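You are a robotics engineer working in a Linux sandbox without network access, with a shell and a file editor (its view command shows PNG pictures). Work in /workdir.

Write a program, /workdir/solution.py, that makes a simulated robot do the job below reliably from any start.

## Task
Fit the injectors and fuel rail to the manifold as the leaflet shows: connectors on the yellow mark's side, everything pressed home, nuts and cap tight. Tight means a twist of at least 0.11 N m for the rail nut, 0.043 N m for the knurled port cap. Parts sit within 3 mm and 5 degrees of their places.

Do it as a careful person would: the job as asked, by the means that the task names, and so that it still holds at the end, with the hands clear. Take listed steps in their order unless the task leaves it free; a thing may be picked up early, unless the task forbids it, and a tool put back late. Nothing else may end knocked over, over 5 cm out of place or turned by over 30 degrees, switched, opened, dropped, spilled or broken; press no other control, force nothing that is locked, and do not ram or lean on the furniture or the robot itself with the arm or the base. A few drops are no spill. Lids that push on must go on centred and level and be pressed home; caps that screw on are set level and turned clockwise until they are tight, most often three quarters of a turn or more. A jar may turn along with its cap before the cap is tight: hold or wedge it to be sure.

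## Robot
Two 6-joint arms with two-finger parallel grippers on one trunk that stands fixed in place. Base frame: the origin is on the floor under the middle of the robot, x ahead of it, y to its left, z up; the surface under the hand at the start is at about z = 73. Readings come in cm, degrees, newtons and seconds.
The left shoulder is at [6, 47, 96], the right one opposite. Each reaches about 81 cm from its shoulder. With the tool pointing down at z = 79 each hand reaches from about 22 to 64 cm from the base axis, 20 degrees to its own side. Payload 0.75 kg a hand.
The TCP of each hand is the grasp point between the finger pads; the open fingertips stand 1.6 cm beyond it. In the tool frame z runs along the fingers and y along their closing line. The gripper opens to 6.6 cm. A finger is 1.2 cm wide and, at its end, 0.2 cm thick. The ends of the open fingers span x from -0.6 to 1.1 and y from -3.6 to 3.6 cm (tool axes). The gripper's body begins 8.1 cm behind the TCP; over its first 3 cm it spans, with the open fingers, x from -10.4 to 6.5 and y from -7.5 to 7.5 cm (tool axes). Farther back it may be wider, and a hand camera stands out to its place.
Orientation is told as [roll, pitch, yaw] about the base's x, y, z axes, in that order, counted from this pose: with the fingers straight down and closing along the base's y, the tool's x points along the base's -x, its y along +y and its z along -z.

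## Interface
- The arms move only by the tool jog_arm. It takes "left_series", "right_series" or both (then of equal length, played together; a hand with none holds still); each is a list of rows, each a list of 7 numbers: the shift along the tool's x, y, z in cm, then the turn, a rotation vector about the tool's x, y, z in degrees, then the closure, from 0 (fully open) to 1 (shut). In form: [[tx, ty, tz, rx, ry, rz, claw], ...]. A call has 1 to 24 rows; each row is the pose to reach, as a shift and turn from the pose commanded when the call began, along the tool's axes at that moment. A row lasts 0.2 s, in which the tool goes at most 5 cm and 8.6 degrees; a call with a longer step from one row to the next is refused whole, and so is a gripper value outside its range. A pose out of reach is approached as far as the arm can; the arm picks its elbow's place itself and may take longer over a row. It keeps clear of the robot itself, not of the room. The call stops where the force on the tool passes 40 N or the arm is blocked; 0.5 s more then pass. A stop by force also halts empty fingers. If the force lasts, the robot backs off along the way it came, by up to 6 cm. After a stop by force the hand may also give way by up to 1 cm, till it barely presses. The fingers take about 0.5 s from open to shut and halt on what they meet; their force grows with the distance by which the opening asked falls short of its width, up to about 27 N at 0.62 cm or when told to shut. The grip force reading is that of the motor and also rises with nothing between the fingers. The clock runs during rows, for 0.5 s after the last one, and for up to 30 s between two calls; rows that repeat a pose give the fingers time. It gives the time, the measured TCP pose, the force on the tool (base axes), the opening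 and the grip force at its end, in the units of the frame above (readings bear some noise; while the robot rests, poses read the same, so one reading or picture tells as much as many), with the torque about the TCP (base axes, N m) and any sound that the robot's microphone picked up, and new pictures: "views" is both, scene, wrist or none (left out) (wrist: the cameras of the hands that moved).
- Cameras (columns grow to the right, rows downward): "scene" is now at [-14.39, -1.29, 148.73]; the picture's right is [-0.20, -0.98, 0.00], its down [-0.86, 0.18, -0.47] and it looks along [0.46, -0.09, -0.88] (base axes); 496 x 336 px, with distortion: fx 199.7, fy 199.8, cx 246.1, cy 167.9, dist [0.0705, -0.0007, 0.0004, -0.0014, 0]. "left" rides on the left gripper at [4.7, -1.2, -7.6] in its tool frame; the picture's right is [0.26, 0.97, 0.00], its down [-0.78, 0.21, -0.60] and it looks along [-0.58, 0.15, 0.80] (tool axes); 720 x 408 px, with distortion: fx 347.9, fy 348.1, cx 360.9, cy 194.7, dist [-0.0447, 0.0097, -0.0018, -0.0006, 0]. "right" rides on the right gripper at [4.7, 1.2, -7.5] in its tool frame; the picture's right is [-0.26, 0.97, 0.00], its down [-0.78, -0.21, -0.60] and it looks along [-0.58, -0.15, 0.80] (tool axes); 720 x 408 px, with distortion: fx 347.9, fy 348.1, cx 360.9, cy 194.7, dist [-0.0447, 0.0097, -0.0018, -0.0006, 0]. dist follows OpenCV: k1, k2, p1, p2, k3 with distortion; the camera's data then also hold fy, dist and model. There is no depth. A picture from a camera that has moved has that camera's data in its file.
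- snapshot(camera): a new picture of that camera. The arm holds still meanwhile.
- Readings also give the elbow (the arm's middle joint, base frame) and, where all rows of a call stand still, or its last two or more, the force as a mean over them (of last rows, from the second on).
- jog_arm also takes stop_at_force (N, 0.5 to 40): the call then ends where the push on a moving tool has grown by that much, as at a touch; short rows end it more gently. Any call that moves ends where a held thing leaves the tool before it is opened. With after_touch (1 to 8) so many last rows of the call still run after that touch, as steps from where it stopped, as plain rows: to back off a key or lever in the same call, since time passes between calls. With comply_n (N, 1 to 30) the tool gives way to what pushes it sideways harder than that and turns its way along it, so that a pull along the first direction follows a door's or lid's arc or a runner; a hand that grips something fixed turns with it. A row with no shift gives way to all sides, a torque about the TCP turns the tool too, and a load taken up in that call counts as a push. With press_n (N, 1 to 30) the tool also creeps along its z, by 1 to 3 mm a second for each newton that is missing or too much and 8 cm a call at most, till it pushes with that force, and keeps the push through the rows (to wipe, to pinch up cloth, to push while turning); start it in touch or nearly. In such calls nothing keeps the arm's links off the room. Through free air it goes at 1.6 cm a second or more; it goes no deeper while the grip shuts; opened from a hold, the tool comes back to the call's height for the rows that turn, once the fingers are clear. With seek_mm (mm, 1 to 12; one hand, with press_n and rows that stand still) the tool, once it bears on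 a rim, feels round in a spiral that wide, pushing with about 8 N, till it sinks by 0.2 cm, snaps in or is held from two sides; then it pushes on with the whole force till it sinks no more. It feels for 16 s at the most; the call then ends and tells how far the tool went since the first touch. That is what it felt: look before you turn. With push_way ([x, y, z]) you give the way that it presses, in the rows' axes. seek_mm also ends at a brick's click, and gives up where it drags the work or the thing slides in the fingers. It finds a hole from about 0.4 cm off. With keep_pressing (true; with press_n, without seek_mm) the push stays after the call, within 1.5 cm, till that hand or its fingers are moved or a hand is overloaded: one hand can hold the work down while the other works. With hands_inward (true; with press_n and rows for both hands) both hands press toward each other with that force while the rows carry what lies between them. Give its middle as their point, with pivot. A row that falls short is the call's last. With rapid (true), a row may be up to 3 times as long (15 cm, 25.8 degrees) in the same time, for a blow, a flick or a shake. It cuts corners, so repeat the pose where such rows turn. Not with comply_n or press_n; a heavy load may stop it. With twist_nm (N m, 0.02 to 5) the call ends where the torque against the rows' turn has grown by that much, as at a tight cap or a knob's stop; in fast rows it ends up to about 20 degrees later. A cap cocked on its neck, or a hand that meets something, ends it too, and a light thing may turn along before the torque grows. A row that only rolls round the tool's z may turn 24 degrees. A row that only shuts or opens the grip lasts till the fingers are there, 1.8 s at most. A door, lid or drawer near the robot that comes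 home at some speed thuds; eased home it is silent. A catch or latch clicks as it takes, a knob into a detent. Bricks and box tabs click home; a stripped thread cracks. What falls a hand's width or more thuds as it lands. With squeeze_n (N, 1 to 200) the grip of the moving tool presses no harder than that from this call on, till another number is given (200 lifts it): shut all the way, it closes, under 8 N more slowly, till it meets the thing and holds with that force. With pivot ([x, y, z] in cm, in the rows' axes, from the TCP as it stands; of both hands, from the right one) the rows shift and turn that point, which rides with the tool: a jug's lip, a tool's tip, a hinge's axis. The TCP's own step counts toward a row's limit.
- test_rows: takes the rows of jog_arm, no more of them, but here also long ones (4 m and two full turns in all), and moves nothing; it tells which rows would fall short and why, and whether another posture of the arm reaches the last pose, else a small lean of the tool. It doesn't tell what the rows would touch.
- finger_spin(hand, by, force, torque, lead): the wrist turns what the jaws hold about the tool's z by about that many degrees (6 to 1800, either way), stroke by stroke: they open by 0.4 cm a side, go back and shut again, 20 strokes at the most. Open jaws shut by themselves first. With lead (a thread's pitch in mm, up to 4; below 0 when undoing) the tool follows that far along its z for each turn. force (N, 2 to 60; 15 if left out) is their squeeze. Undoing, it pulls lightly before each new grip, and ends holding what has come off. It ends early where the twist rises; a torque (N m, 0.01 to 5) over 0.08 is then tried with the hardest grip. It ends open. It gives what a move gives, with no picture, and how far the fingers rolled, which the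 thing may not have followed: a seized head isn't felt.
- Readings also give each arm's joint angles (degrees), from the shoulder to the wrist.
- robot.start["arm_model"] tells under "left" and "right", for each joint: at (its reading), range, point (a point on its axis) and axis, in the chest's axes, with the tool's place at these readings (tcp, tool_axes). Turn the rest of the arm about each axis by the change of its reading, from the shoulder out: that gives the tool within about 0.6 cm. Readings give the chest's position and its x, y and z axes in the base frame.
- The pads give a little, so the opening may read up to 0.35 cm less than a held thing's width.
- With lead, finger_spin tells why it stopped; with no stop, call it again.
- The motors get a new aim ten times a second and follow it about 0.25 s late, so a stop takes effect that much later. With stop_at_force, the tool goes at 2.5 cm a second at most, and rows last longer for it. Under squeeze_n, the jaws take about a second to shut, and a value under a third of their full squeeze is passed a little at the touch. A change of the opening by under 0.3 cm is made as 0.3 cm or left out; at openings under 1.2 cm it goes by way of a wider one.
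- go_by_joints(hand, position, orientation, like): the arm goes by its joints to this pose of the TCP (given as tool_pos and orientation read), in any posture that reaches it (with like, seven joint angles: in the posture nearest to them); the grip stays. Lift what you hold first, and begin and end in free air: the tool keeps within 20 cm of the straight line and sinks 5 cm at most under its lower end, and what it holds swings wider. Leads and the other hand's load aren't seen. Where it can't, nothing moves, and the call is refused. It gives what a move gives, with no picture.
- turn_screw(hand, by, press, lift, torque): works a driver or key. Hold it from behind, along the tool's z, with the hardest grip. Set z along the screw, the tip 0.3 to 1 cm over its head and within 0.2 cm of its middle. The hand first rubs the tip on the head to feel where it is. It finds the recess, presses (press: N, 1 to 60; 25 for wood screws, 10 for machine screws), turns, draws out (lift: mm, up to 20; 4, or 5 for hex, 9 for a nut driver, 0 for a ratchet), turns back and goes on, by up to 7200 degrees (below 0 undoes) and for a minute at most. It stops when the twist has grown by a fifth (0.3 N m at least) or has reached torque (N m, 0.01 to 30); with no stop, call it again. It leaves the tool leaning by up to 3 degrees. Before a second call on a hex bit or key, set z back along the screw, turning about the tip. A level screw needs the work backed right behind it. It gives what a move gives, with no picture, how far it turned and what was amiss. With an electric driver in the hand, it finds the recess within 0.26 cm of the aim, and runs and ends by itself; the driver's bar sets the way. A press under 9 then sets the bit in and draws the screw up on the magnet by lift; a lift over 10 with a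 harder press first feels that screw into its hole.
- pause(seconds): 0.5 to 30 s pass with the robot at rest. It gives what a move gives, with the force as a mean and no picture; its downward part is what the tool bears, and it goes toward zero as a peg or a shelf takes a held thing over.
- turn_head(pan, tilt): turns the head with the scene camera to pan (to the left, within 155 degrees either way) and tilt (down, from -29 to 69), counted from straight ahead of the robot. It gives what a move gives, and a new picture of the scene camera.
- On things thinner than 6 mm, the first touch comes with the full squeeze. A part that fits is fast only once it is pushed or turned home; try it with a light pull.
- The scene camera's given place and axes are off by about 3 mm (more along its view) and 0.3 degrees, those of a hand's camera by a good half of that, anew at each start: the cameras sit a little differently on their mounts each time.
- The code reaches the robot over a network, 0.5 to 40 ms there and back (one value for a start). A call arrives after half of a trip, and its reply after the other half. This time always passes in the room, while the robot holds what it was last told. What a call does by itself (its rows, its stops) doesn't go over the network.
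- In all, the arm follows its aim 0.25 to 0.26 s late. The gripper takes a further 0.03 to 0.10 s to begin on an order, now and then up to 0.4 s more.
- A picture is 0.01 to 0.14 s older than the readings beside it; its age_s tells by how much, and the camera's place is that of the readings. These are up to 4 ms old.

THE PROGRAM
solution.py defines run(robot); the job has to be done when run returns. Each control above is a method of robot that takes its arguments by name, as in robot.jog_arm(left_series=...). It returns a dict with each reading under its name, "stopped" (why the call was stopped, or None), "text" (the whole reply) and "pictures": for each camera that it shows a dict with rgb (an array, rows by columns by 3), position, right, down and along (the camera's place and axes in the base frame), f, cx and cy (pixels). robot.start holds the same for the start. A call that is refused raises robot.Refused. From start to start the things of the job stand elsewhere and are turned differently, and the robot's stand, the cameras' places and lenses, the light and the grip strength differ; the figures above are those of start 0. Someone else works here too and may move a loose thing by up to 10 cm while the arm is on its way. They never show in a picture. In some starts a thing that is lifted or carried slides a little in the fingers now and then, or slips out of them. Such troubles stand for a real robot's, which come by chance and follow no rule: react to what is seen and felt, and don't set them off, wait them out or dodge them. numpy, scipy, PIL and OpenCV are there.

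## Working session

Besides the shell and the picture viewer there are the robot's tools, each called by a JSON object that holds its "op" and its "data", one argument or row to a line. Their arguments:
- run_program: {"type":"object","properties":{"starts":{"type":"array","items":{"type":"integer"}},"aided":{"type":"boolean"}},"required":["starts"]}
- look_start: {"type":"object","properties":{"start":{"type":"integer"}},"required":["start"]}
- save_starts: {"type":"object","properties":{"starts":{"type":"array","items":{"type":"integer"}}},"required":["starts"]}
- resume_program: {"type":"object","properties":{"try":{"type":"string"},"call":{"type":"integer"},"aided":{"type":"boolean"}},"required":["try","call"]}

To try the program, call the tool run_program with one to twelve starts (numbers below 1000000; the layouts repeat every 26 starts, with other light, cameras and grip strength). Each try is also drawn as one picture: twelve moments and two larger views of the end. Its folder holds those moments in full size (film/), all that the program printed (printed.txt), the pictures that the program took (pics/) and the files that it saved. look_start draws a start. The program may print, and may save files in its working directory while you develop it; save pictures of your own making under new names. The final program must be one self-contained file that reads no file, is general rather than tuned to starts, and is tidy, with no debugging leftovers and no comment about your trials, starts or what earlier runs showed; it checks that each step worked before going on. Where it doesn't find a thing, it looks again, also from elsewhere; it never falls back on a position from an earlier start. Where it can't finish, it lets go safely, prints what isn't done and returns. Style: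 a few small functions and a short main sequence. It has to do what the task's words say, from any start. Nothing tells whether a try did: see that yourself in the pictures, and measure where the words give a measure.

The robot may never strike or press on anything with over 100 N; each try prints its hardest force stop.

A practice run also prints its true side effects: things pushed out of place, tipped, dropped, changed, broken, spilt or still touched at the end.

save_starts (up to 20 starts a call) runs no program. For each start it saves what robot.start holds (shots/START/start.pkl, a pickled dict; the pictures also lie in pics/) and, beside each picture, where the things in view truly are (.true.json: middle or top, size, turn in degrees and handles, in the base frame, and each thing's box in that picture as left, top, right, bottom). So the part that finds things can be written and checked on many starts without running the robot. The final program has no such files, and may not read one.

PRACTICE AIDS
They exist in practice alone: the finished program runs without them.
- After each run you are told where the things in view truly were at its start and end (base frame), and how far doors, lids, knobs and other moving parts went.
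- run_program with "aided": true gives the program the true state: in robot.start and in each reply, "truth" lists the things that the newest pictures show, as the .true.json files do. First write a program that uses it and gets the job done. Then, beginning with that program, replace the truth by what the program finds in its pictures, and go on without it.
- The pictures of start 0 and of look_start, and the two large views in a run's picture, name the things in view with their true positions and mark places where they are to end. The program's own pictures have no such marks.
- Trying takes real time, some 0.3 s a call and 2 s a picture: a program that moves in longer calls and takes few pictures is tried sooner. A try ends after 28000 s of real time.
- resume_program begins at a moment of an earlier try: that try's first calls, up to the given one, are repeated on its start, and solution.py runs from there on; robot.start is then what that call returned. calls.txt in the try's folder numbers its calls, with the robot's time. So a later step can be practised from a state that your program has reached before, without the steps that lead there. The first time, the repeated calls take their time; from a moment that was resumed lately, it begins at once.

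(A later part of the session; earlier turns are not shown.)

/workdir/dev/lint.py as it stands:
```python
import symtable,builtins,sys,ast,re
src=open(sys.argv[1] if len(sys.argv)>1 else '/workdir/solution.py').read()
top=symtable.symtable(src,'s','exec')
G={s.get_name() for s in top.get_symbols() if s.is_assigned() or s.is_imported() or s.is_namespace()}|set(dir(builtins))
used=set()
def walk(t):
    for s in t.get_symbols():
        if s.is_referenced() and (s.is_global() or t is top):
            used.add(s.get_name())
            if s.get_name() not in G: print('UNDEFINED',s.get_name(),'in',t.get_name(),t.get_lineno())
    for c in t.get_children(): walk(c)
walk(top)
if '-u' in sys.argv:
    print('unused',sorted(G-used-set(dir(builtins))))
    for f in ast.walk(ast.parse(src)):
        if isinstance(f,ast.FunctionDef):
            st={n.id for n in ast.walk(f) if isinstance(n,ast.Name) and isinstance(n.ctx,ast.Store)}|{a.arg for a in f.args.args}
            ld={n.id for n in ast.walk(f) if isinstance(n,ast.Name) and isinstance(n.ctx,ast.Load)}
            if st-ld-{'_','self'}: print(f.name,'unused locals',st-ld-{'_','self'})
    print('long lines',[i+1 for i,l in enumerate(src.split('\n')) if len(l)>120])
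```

```bash
cd /workdir && cat src/h_handle.py src/i_steps.py
```

```text
# ---------------------------------------------------------------- taking, carrying and setting down

def close_on(arm, thing, T, width, within=0.1):
    """Come down to a tool pose and shut the fingers on a thing that is about this wide."""
    if apart(arm.pose[:2, 3], T[:2, 3]) > 2.5 * within:
        arm.settle(lifted(0.6, T), 0.3)
    arm.settle(T, within)
    arm.fingers(0, thing.kind.squeeze)
    if not -0.7 < arm.width - width < 0.65:
        note("width", arm.width, width)
        raise Trouble(f"the fingers missed the {thing.kind.name}")


def approach(bench, thing, move):
    """Bring the open hand just over its grip on a loose thing, aiming by close pictures."""
    arm = bench.use(move.arm)
    thing.pose, views = move.source, []
    arm.travel(thing.pose @ move.grip @ at(0, 0, -5), move.width + SLACK)
    for near in (at(0, 0, -1.5), EYE):
        views.append(arm.snap())
        T, match = fit_edges(views, thing.shape, thing.pose, (1, 0.15), blockers=bench.others(thing))
        score = colour_scores(views, thing.shape, T[None], exact=True)[0]
        note("hover", match, score, T[:3, 3] - thing.pose[:3, 3], rotation_of(T @ inv(thing.pose)))
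        if match < 0.3 or match + score < 0.7:
            raise Trouble(f"the {thing.kind.name} is no longer where it was")
        thing.pose = T
        arm.slide(lifted(0.6, thing.pose @ move.grip @ near))
    return arm


def draw_out(bench, thing):
    """Draw a thing that is hard to grip over the table with a fingertip, stroke by stroke, till it is easy."""
    for limit in [5] + [2] * 15:
        if grip_effort(bench.arms, thing) < limit:
            return
        if thing.kind.size > 3 and np.isfinite(grip_effort(bench.arms, thing, askew=True)):
            return
        move = plan_drag(bench, thing)
        if not move:
            return
        arm, shift = approach(bench, thing, move), (move.target - move.source)[:3, 3]
        arm.fingers(move.width)
        arm.settle(lifted(0.3, thing.pose @ move.grip))
        arm.follow(arm.joints(at(np.linspace(0, shift, 8) - 0.7 * UP) @ thing.pose @ move.grip), 0.4)
        note("drag", (arm.pose - thing.pose @ move.grip)[:3, 3], arm.force)
        arm.slide(lifted(3, arm.pose), 0.6)
        thing.pose = at(shift) @ thing.pose
        if not bench.inspect(thing):
            raise Trouble(f"the {thing.kind.name} got away from the fingertip")


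def pick_up(bench, thing, move, lift=3):
    arm = approach(bench, thing, move)
    close_on(arm, thing, thing.pose @ move.grip, move.width)
    off = inv(move.grip) @ inv(thing.pose) @ arm.pose
    note("shut", arm.width, arm.reply[arm.side + "_grip_force"], off[:3, 3], rotation_of(off))
    arm.held, arm.grip = thing, move.grip @ at(off[:3, 3] * (1, 0, 1)) @ ry(rotation_of(off)[1])
    arm.slide(lifted(lift, arm.pose))
    sense_grip(arm, arm.snap())


def make_room(bench, thing):
    """Move away the loose parts that lie close to a thing which is hard to grip."""
    for other in bench.others(thing):
        gap = other.shape.distance(carry(inv(other.pose) @ thing.pose, thing.shape.probes)).min()
        if gap > 2 or other.fitted or not other.kind.holds or grip_effort(bench.arms, thing) + 2 * thing.setbacks < 3.5:
            continue
        if bench.inspect(other) and grip_effort(bench.arms, other) < 3.5:
            move = plan(bench, other, other.pose, by_table=True)
            pick_up(bench, other, move)
            lay(move.arm, move.target)


def take(bench, thing, seat, **wishes):
    """Plan the next move of a thing toward its seat, and pick it up for that."""
    make_room(bench, thing)
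    draw_out(bench, thing)
    move = plan(bench, thing, seat, **wishes)
    pick_up(bench, thing, move)
    return move


def sense_grip(arm, view):
    """Correct how the thing sits in the fingers, where it may have slid."""
    thing, shape = arm.held, arm.held.shape
    if abs(arm.grip[2, 1]) > 0.2:       # pinched askew, only to be put down again
        return
    frame = at(carry(arm.grip, (PAD_X, 0, 1.3))) @ rz(yaw_of(arm.grip @ rz(90)) - 90)
    view.pose = inv(frame) @ arm.grip @ arm.mount
    rock = 4 if thing.kind in (INJECTOR, REGULATOR) else 1
    slip = np.array((rock, 10, 1 if thing.kind.is_round else 6, 0.35, 0.06, 0.35))
    slid = twist(RANDOM.normal(size=(5, 300, 6)) * np.linspace(0, 1.6, 300)[:, None] * slip) @ inv(frame)
    starts = [inv(frame), search([view], shape, slid[0], slip / 2, -99)[0]]
    starts += [poses[edge_scores(view, shape, poses).argmax()] for poses in slid]

    def refined(T):
        T, match = fit_edges([view], shape, T, (rock, 3, 2, 0.12, 0.05, 0.12), np.zeros(3), reaches=(7, 4, 3))
        change = np.r_[rotation_of(T @ frame), (T @ frame)[:3, 3]]
        return T, match + 0.4 * colour_scores([view], shape, T[None], True)[0] - 0.06 * np.linalg.norm(change / slip)

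    T, score = max(map(refined, starts), key=score_of)
    note("in hand" if np.abs(rotation_of(T @ frame)).max() < 6 and apart((T @ frame)[:3, 3], 0) < 0.3 else "SLID", score, (T @ frame)[:3, 3], rotation_of(T @ frame))
    arm.grip = inv(frame @ T) @ arm.grip
    thing.pose, view.pose = arm.pose @ inv(arm.grip), arm.pose @ arm.mount
    note("   in hand", round(tilt_of(thing.pose)), tell(thing))


def sense_shift(bench, view, kind, place):
    """How far what bears this kind of thing is seen from where the arm's readings put it, about this place."""
    base = bench.all(RAIL if kind in (REGULATOR, CAP) else MANIFOLD)[0]
    T, match = fit_edges([view], base.shape, base.pose, (0.3, 0.15), place, bench.others(base))
    shift = T @ inv(base.pose)
    note("manifold", match, carry(shift, place) - place, rotation_of(shift))
    return shift if match > 0.35 else EYE


def let_go(arm):
    if arm.is_shut:
        arm.held = None
        arm.fingers(arm.opening + SLACK + 0.1)
        arm.slide(lifted(3, arm.pose))


def lay(arm, target):
    """Put the held thing down on the table, and let it come to rest between the fingers."""
    arm.travel(lifted(3, target @ arm.grip))
    sense_grip(arm, arm.snap())
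    arm.settle(lifted(0.6, target @ arm.grip), 0.2)
    arm.nudge(-0.4 * UP, -0.7 * UP)
    arm.held.pose, arm.held = target, None
    for wider in (0.6, 0, 1.8):
        arm.fingers(min(arm.opening + wider, WIDE))
    arm.slide(lifted(3, arm.pose))


def free_hand(bench):
    arm = bench.busy
    if arm.held and not arm.held.fitted:
        lay(arm, plan_aside(bench, arm))
    let_go(arm)


def right_rail(bench, rail):
    """Bring a fallen rail a step nearer to standing upright."""
    move = plan_roll(bench, rail)
    pick_up(bench, rail, move, 0 if move.is_last else 3)
    if move.is_last:
        move.arm.follow(move.arm.joints(rolling(rail.pose) @ move.arm.grip), 1)
        let_go(move.arm)
    else:
        lay(move.arm, move.target)


def fetch(bench, step, seat, stroke=0):
    """Bring a loose part over the seat; gives the pose in which the hand can set it there."""
    for _ in range(7):
        thing = bench.work = bench.seek(step.kind, seat[:3, 3])
        if step.kind is RAIL and tilt_of(thing.pose) > 60:
            right_rail(bench, thing)
            continue
        move = take(bench, thing, seat, stroke=stroke)
        if move.is_last:
            move.arm.travel(lifted(step.entry + 3, move.target @ move.arm.grip))
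            return move.target
        lay(move.arm, move.target)
    raise Trouble(f"the {step.kind.name} could not be got into a useful grip")


def hover(bench, step, seat, heights, aside=(0, 0, 0)):
    """Bring the held part down through these heights over where it meets its seat; gives the seat as it is seen."""
    arm, thing = bench.busy, bench.busy.held
    for height in heights:
        view = arm.snap()
        sense_grip(arm, view)
        T = (seat @ arm.grip)[None]
        if arm.margin(T) < -3 or arm.room(T, skip=[thing]) < -0.55:
            raise Trouble(f"the {thing.kind.name} has slid too far in the fingers")
        target = sense_shift(bench, view, thing.kind, seat[:3, 3] + step.entry * UP) @ seat
        arm.settle(lifted(step.entry + height, at(aside) @ target @ arm.grip), 0.2 if height > 0.6 else 0.07)
    return target


def lower(bench, step, seat):
    """Lower the held part into its seat."""
    arm, thing, drift = bench.busy, bench.busy.held, np.zeros(3)
    for attempt in range(5):
        target = hover(bench, step, seat, (1.0, 0.3)[attempt > 0:], -drift)
        for drop in (min(step.entry - step.depth + 0.35, 1.25), 0.5):
            arm.nudge(*np.outer(np.linspace(0, drop, 7)[1:], -UP))
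            sense_grip(arm, arm.snap())
            left = thing.middle - carry(target, thing.shape.middle)
            note("lowered", left, arm.force)
            if not step.caught < left[2] < step.entry - 0.2:
                break
        if left[2] < step.caught and np.hypot(*left[:2]) < min(0.5 * step.entry, 0.5):
            thing.fitted = True
            if left[2] > step.depth + 0.25:
                arm.slide(lifted(step.depth - left[2], arm.pose), 0.5)
            return
        drift = np.clip(drift + 0.4 * left * (1, 1, 0), -0.15, 0.15)
        arm.slide(lifted(step.entry + 0.6 - left[2], arm.pose))
    raise Trouble(f"the {step.kind.name} does not go into its seat")


def insert(bench, step, seat):
    lower(bench, step, fetch(bench, step, seat))


def start_thread(bench, step, seat):
    """Fetch a part, set it on its thread and turn it till it holds against a light pull."""
    seat = fetch(bench, step, seat, stroke=60)
    arm, thing = bench.busy, bench.busy.held
    for attempt in range(5):
        target = hover(bench, step, seat, (1.2, 0.5)[attempt > 0:])
        arm.nudge(*np.outer(np.linspace(0.2, 1.6, 8), -UP))
        arm.swing(target[:3, 3], -60, -0.2)
        height = arm.pose[2, 3]
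        note("set down", (thing.pose - target)[:3, 3], arm.force)
        arm.slide(lifted(0.7, arm.pose), 0.3)
        note("pulled", arm.pose[2, 3] - height, arm.force)
        if arm.pose[2, 3] < height + 0.3:
            thing.fitted = True
            arm.slide(lifted(height - arm.pose[2, 3], arm.pose))
            let_go(arm)
            thing.pose = lifted(step.depth, seat)
            return
        arm.slide(lifted(1, arm.pose))
        arm.swing(target[:3, 3], 60)
    raise Trouble(f"the {step.kind.name} does not catch its thread")


# ---------------------------------------------------------------- pressing and turning what is on its seat

PRESSING = np.array([ry(-lean) @ DOWN @ rz(roll) @ at(-PAD_X - 0.45 * np.cos(np.radians(roll)), 0, -TIP_Z)
                     for lean in (8, 16, 24, 32, 40) for roll in (0, 180)])
FIRM = 27       # newtons, for a push fit


def check_seat(bench, step, thing, seat):
    """Look whether a part is on its seat, and how it stands there."""
    kind, others = step.kind, bench.others(thing)
    let_go(bench.busy)
    views = bench.look(carry(seat, kind.shape.bounds[1] * UP), 15 + 0.3 * kind.size, thing)
    for view in views:
        view.pose = inv(sense_shift(bench, view, kind, seat[:3, 3])) @ view.pose
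    lean = 12 if kind is SEAL else 1.5
    height, yaw, tilt = RANDOM.uniform(0, (step.depth, 360 * (kind is not RAIL), 2 * lean), (200, 3)).T
    poses = lifted(height + step.entry, seat) @ rz(yaw) @ rx(tilt) @ at(0, 0, -step.entry)
    shares = share_of(kind.colour, views, [view.free for view in views], carry(poses, kind.patch[:100]))
    T, match = max((fit_edges(views, kind.shape, T, (lean, lean, 4, 0.05, 0.05, 0.1), carry(T, step.entry * UP), others)
                    for T in [seat, *poses[np.argsort(-shares)[:7]]]), key=score_of)
    thing.fitted = shares.max() > 0.3 and match > (0.42 if kind is RAIL else 0.53)
    thing.pose = T if thing.fitted else thing.pose
    note("check seat", kind.name, thing.fitted, len(views), shares.max(), match, (T - seat)[:3, 3], round(tilt_of(T)), yaw_of(inv(seat) @ T), tell(thing))
    if not thing.fitted:
        raise Trouble(f"the {kind.name} is not on its seat")


def reach_over(bench, thing, move):
    """Bring the open hand over a thing on its seat; gives the thing's pose as it is seen."""
    arm = bench.use(move.arm)
    arm.travel(lifted(3, thing.pose @ move.grip), move.width + SLACK)
    return sense_shift(bench, arm.snap(), thing.kind, thing.middle) @ thing.pose


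def press_top(bench, thing, point, opening, force):
    """Press on a point on top of a thing with the corners of the fingertips, and feel that it is down."""
    poses = at(point) @ SPINS[:, None] @ PRESSING
    costs = np.array([arm.effort(poses, opening, [thing]) + 0.3 * (arm is not bench.busy)
                      + 0.003 * np.abs(arm.joints(poses) - arm.q).max(-1) for arm in bench.arms])
    a, k, g = cheapest(costs, f"no hand has room to press on the {thing.kind.name}")
    arm, T = bench.use(bench.arms[a]), poses[k, g]
    arm.travel(lifted(2.5, T), opening + 2)
    T = sense_shift(bench, arm.snap(), thing.kind, point) @ T
    note("before press", tell(thing))
    arm.fingers(opening)
    arm.settle(lifted(0.8, T))
    arm.nudge(-0.2 * UP, -0.4 * UP)
    height = arm.push(carry(arm.pose @ inv(T), point), force, 0.6) - T[2, 3]
    note("pressed", height, "tilt", 180 - tilt_of(T))
    arm.slide(lifted(2.5, T))
    if not -0.6 < height < 0.3:
        raise Trouble(f"the {thing.kind.name} is not down on its seat")


def press_seal(bench, step, seal, seat):
    """Push the seal in while the fingers keep it level, then press it home."""
    if bench.busy.held:
        bench.busy.fingers(0, 12)
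        bench.busy.push(seal.middle, 14, 0.4)
    let_go(bench.busy)
    seal.pose = seat
    press_top(bench, seal, carry(seat, (0, 0, 1.1)), 1.1, FIRM - 5)


def press_rail(bench, step, rail, seat):
    if bench.busy.held:
        bench.busy.push(carry(bench.busy.pose, (PAD_X, 0, 1)), 10, 0.6)
    let_go(bench.busy)
    rail.pose = seat
    for y in sorted((-11, 11), key=lambda y: -y * bench.busy.sign):
        press_top(bench, rail, carry(seat, (0, y, RAIL_TOP)), 0.6, FIRM)


def regrip(bench, thing, pose, angle=0):
    """Take a new hold of a thing that stands loose on its seat; tells how much of the angle that hold can turn."""
    let_go(bench.busy)
    thing.pose = lifted(0.1, pose)
    move, part = plan_stroke(bench, thing, angle)
    seen = reach_over(bench, thing, move)
    close_on(move.arm, thing, seen @ move.grip, move.width)
    move.arm.held, move.arm.grip, thing.pose = thing, inv(seen) @ move.arm.pose, seen
    return part


def snap_in(bench, step, thing, seat):
    """Push a part down till it is heard to snap home."""
    if not bench.busy.held:
        regrip(bench, thing, seat)
    for extra in (0, 2, 4):
        bench.busy.push(thing.pose[:3, 3], FIRM + extra, 0.7)
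        if bench.has_snapped:
            return
    raise Trouble(f"the {thing.kind.name} does not snap home")


def turn_injector(bench, step, injector, seat, angle):
    """Turn an injector on its seat by the angle or a part of it; one that has snapped home is drawn out first."""
    part, turned = regrip(bench, injector, seat @ rz(-angle), angle), 0
    arm, start = bench.busy, bench.busy.pose
    if bench.has_snapped:
        arm.pull()
        injector.fitted = False
        bench.sounds.clear()
        lower(bench, step, seat @ rz(part - angle))
        return part
    for _ in range(3):
        if abs(part - turned) > (0.7 if part == angle else 5):
            arm.swing(injector.pose[:3, 3], part - turned)
            turned = yaw_of(arm.pose @ inv(start))
    return turned


def press_injector(bench, step, injector, seat):
    """Turn the injector till its connector is seen to face the yellow mark's side, then push it home."""
    angle = yaw_of(inv(injector.pose) @ seat)
    for attempt in range(10):
        if abs(angle) < 8 or bench.has_snapped:
            check_seat(bench, step, injector, seat)
            angle = yaw_of(inv(injector.pose) @ seat)
        if abs(angle) < 1.6 + 0.2 * attempt:
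            press_top(bench, injector, carry(injector.pose, (0, 0, 7)), 0.1, FIRM)
            if not bench.has_snapped:
                snap_in(bench, step, injector, seat)
            return
        angle -= turn_injector(bench, step, injector, seat, angle)
        note("to turn", angle)
    raise Trouble("the injector does not turn to the yellow mark's side")


def screw_down(bench, step, thing, seat, pitch, torque):
    """Turn a part clockwise, stroke by stroke, till it has withstood this torque three times running."""
    move, angle = plan_stroke(bench, thing, -120)
    arm, way, resisted = move.arm, (thing.pose - seat)[2, 3], 0
    home = lifted(-way, reach_over(bench, thing, move))
    while resisted < (3 if way < 0.1 else 8):
        if way < -5 * pitch:
            raise Trouble(f"the {thing.kind.name} does not get tight")
        T = lifted(max(way, 0), home @ move.grip)
        close_on(arm, thing, T, move.width, 0.2)
        start = arm.pose
        log = [feel(arm, start, home)]  # dbg
        arm.swing(home[:3, 3], angle, twist_nm=0.03 + torque / 3)
        log += [feel(arm, start, home)]  # dbg
        resisted = resisted + 1 if arm.reply["stopped"] or arm.torque[2] > torque + 0.15 else 0
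        if resisted and yaw_of(arm.pose @ inv(start)) > angle + 15:
            arm.swing(home[:3, 3], -20, twist_nm=torque)
            log += [feel(arm, start, home)]  # dbg
        way += pitch * yaw_of(arm.pose @ inv(start)) / 360
        arm.fingers(move.width + SLACK)
        note("stroke", way, *log)
        arm.swing(home[:3, 3], -yaw_of(arm.pose @ inv(T)), 0.6)
    if way > 0.2:
        raise Trouble(f"the {thing.kind.name} binds before it is down")


# ---------------------------------------------------------------- the steps of the leaflet

@dataclass
class Step:
    kind: Kind
    seats: np.ndarray       # in the manifold's frame
    entry: float            # the height over the seat at which the part meets it
    caught: float           # the height below which it has surely found its way in
    depth: float            # the height to which it goes without force
    place: Callable
    fasten: Callable = None


RAIL_SEAT = at(0, 0, [8.8])
STEPS = (
    Step(SEAL, lifted(3.77, PORTS), 0.56, 0.75, 0.46, insert, press_seal),
    Step(INJECTOR, lifted(3.1, PORTS), 1.75, 1.05, 0.45, insert, press_injector),
    Step(SPACER, lifted(POST_TOP, STUDS), STUD_TOP - POST_TOP, 3.8, 0.3, insert),
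    Step(RAIL, RAIL_SEAT, 1.65, 1.1, 0.4, insert, press_rail),
    Step(NUT, RAIL_SEAT @ lifted(RAIL_TOP, STUDS), 1.15, 1.0, 0.66, start_thread,
         partial(screw_down, pitch=0.125, torque=0.13)),
    Step(REGULATOR, RAIL_SEAT @ at(0, -RAIL_END, RAIL_TOP), 1.3, 0.85, 0.5, insert, snap_in),
    Step(CAP, RAIL_SEAT @ at(0, RAIL_END, 3.7), 1.0, 0.8, 0.3, start_thread,
         partial(screw_down, pitch=0.1, torque=0.05)),
)


def recover(bench, step, seat):
    """After trouble: empty the hand, and find out what became of the part."""
    free_hand(bench)
    if bench.work:
        bench.work.setbacks += 1
        if apart(bench.work.pose[:2, 3], seat[:2, 3]) < 2:
            with suppress(Trouble):
                check_seat(bench, step, bench.work, seat)


def fit(bench, step, seat):
    """Put a part on its seat, unless it is there already, and fasten it."""
    if not (bench.work and bench.work.fitted):
        bench.sounds.clear()
        step.place(bench, step, seat)
    if step.fasten:
        step.fasten(bench, step, bench.work, seat)
    check_seat(bench, step, bench.work, seat)
    if step.kind is INJECTOR and abs(yaw_of(inv(seat) @ bench.work.pose)) > 3.5:
        raise Trouble("the injector has turned as it went home")
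    bench.work.pose = seat
    note("DONE", step.kind.name, tell(bench.work))


def clear_the_way(bench, step, seat):
    """Move those parts for a late step that the fitted rail would put out of reach."""
    rail = Thing(RAIL, bench.manifold.pose @ RAIL_SEAT[0], True)
    for thing in bench.all(step.kind):
        if thing is bench.work or is_cramped(bench.arms, thing, rail):
            bench.work = thing
            thing = bench.work = bench.seek(step.kind, thing.middle)
        if is_cramped(bench.arms, thing, rail):
            move = take(bench, thing, seat, by_table=True)
            lay(move.arm, move.target)


def persist(bench, action, step, seat):
    """Carry out an action, picking up again after trouble; tells whether it worked."""
    bench.work = None
    for attempt in range(10):
        try:
            if attempt:
                recover(bench, step, seat)
            action(bench, step, seat)
            return True
        except (Trouble, bench.robot.Refused) as trouble:
            print(f"Trouble: {trouble}")
            note("TROUBLE", trouble)
    return False


def assemble(bench):
    bench.survey()
    for step in STEPS[4:]:
        persist(bench, clear_the_way, step, bench.manifold.pose @ step.seats[0])
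    for step in STEPS:
        for seat in sorted(bench.manifold.pose @ step.seats, key=lambda T: abs(T[1, 3])):
            if not persist(bench, fit, step, seat):
                return
            yield step.kind.name


def leave(bench):
    """Put down what is still held, and take the hand away."""
    for _ in range(3):
        with suppress(Trouble, bench.robot.Refused):
            free_hand(bench)
            return bench.busy.park()


def run(robot):
    bench, undone = Bench(robot), [step.kind.name for step in STEPS for _ in step.seats]
    try:
        for name in assemble(bench):
            undone.remove(name)
    except (Trouble, robot.Refused) as trouble:
        print(f"Trouble: {trouble}")
    if bench.busy:
        leave(bench)
    print("Not fitted: " + ", ".join(undone) if undone else "All parts are fitted.")
```

```bash
cd /workdir && wc -l runs/055_start207/calls.txt && head -5 runs/055_start207/calls.txt | cut -c1-400; cat dev/t124.py; cat dev/t102.py; cat dev/go.sh; cat dev/verify.py
```

```text
1757 runs/055_start207/calls.txt
1 3.8 s jog_arm
2 6.7 s jog_arm
3 7.8 s turn_head
4 14.3 s jog_arm
5 15.4 s pause
exec(open('/workdir/dev/show.py').read().split("if __name__")[0])
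d,a,b=sys.argv[1],int(sys.argv[2]),int(sys.argv[3])
for n,name,kw,rep,extra in logs(d):
    if a<=n<=b and name=='jog_arm':
        s='left' if 'left_series' in kw else 'right'
        print(n,len(kw[s+'_series']),np.array(kw[s+'_series'][-1]).round(1),rep[s+'_tool_pos'],rep[s+'_joint angles'],rep[s+'_contact_force'],rep[s+'_wrist_torque'],rep[s+'_grip_width'],(rep['stopped'] or '')[:20])
import re,glob,sys,numpy as np
for f in sorted(sum([glob.glob(f'runs/{b}*/notes.txt') for b in sys.argv[1:]],[])):
    seq=[];lean=0
    for l in open(f):
        if 'plan stroke' in l: lean=l.split()[-2]
        m=re.match(r'\[(\d+)\] stroke (\S+) (.*)',l)
        if m:
            g=re.findall(r'\((\S+) w(\S+) M(\S+) d([\d.]+)(\*?)\)',m[3])
            seq.append((float(m[2]),float(g[1][2]),g[1][4]=='*',float(g[-1][0]),float(g[-1][2])))
        if 'DONE' in l and seq:
            first=next((i for i,s in enumerate(seq) if s[2] and s[0]<0.1),len(seq))
            free=[s[1] for s in seq[:max(first-2,1)]]
            print(f[5:16],l.split()[2],lean,'n',len(seq),'false',sum(s[2] for s in seq[:first]),'freemax %.2f'%max(free),'way %.2f'%seq[-1][0],' '.join(f"{s[3]:.0f}{'*' if s[2] else ''}/{s[4]:.2f}" for s in seq[first-2:])[:110]); seq=[]
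#!/bin/bash
# go.sh [run call [steps]]
cd /workdir; python3 dev/build.py dev/devtail.py
if [ -n "$3" ]; then echo "STATE['steps']=$3" >> solution.py; fi
python3 -m py_compile solution.py; python3 dev/lint.py
if [ -n "$1" ]; then ls /workdir/runs/$1*/ck_$2.pkl | tee dev/resume.txt; fi
import re,glob,sys
Z=dict(seal=(76.8,77.9),injector=(76.1,83.1),spacer=(82.0,84.5),rail=(81.8,86.5),nut=(85.0,86.0),regulator=(85.1,90.3),cap=(85.5,87.0))
for f in sorted(sum([glob.glob(f'/workdir/runs/{b}*/notes.txt') for b in sys.argv[1:]],[])):
    n=0;bad=[];T=open(f).read()
    for m in re.finditer(r'\[(\d+)\] DONE (\w+) \| true \[.*?\] z \[(\S+), (\S+)\] tilt (\d+) yaw (\S+)',T):
        n+=1;k=m[2]
        if abs(float(m[3])-Z[k][0])>0.15 or abs(float(m[4])-Z[k][1])>0.15 or int(m[5])>2 or k in('injector','rail') and abs(float(m[6])+90)>2.5: bad.append(m[0])
    print(f[14:26],n,'snaps',T.count('snap'),'pops',T.count('pop'),set(re.findall(r'heard: (\w+)',T))-{'snap','pop'},bad)
```

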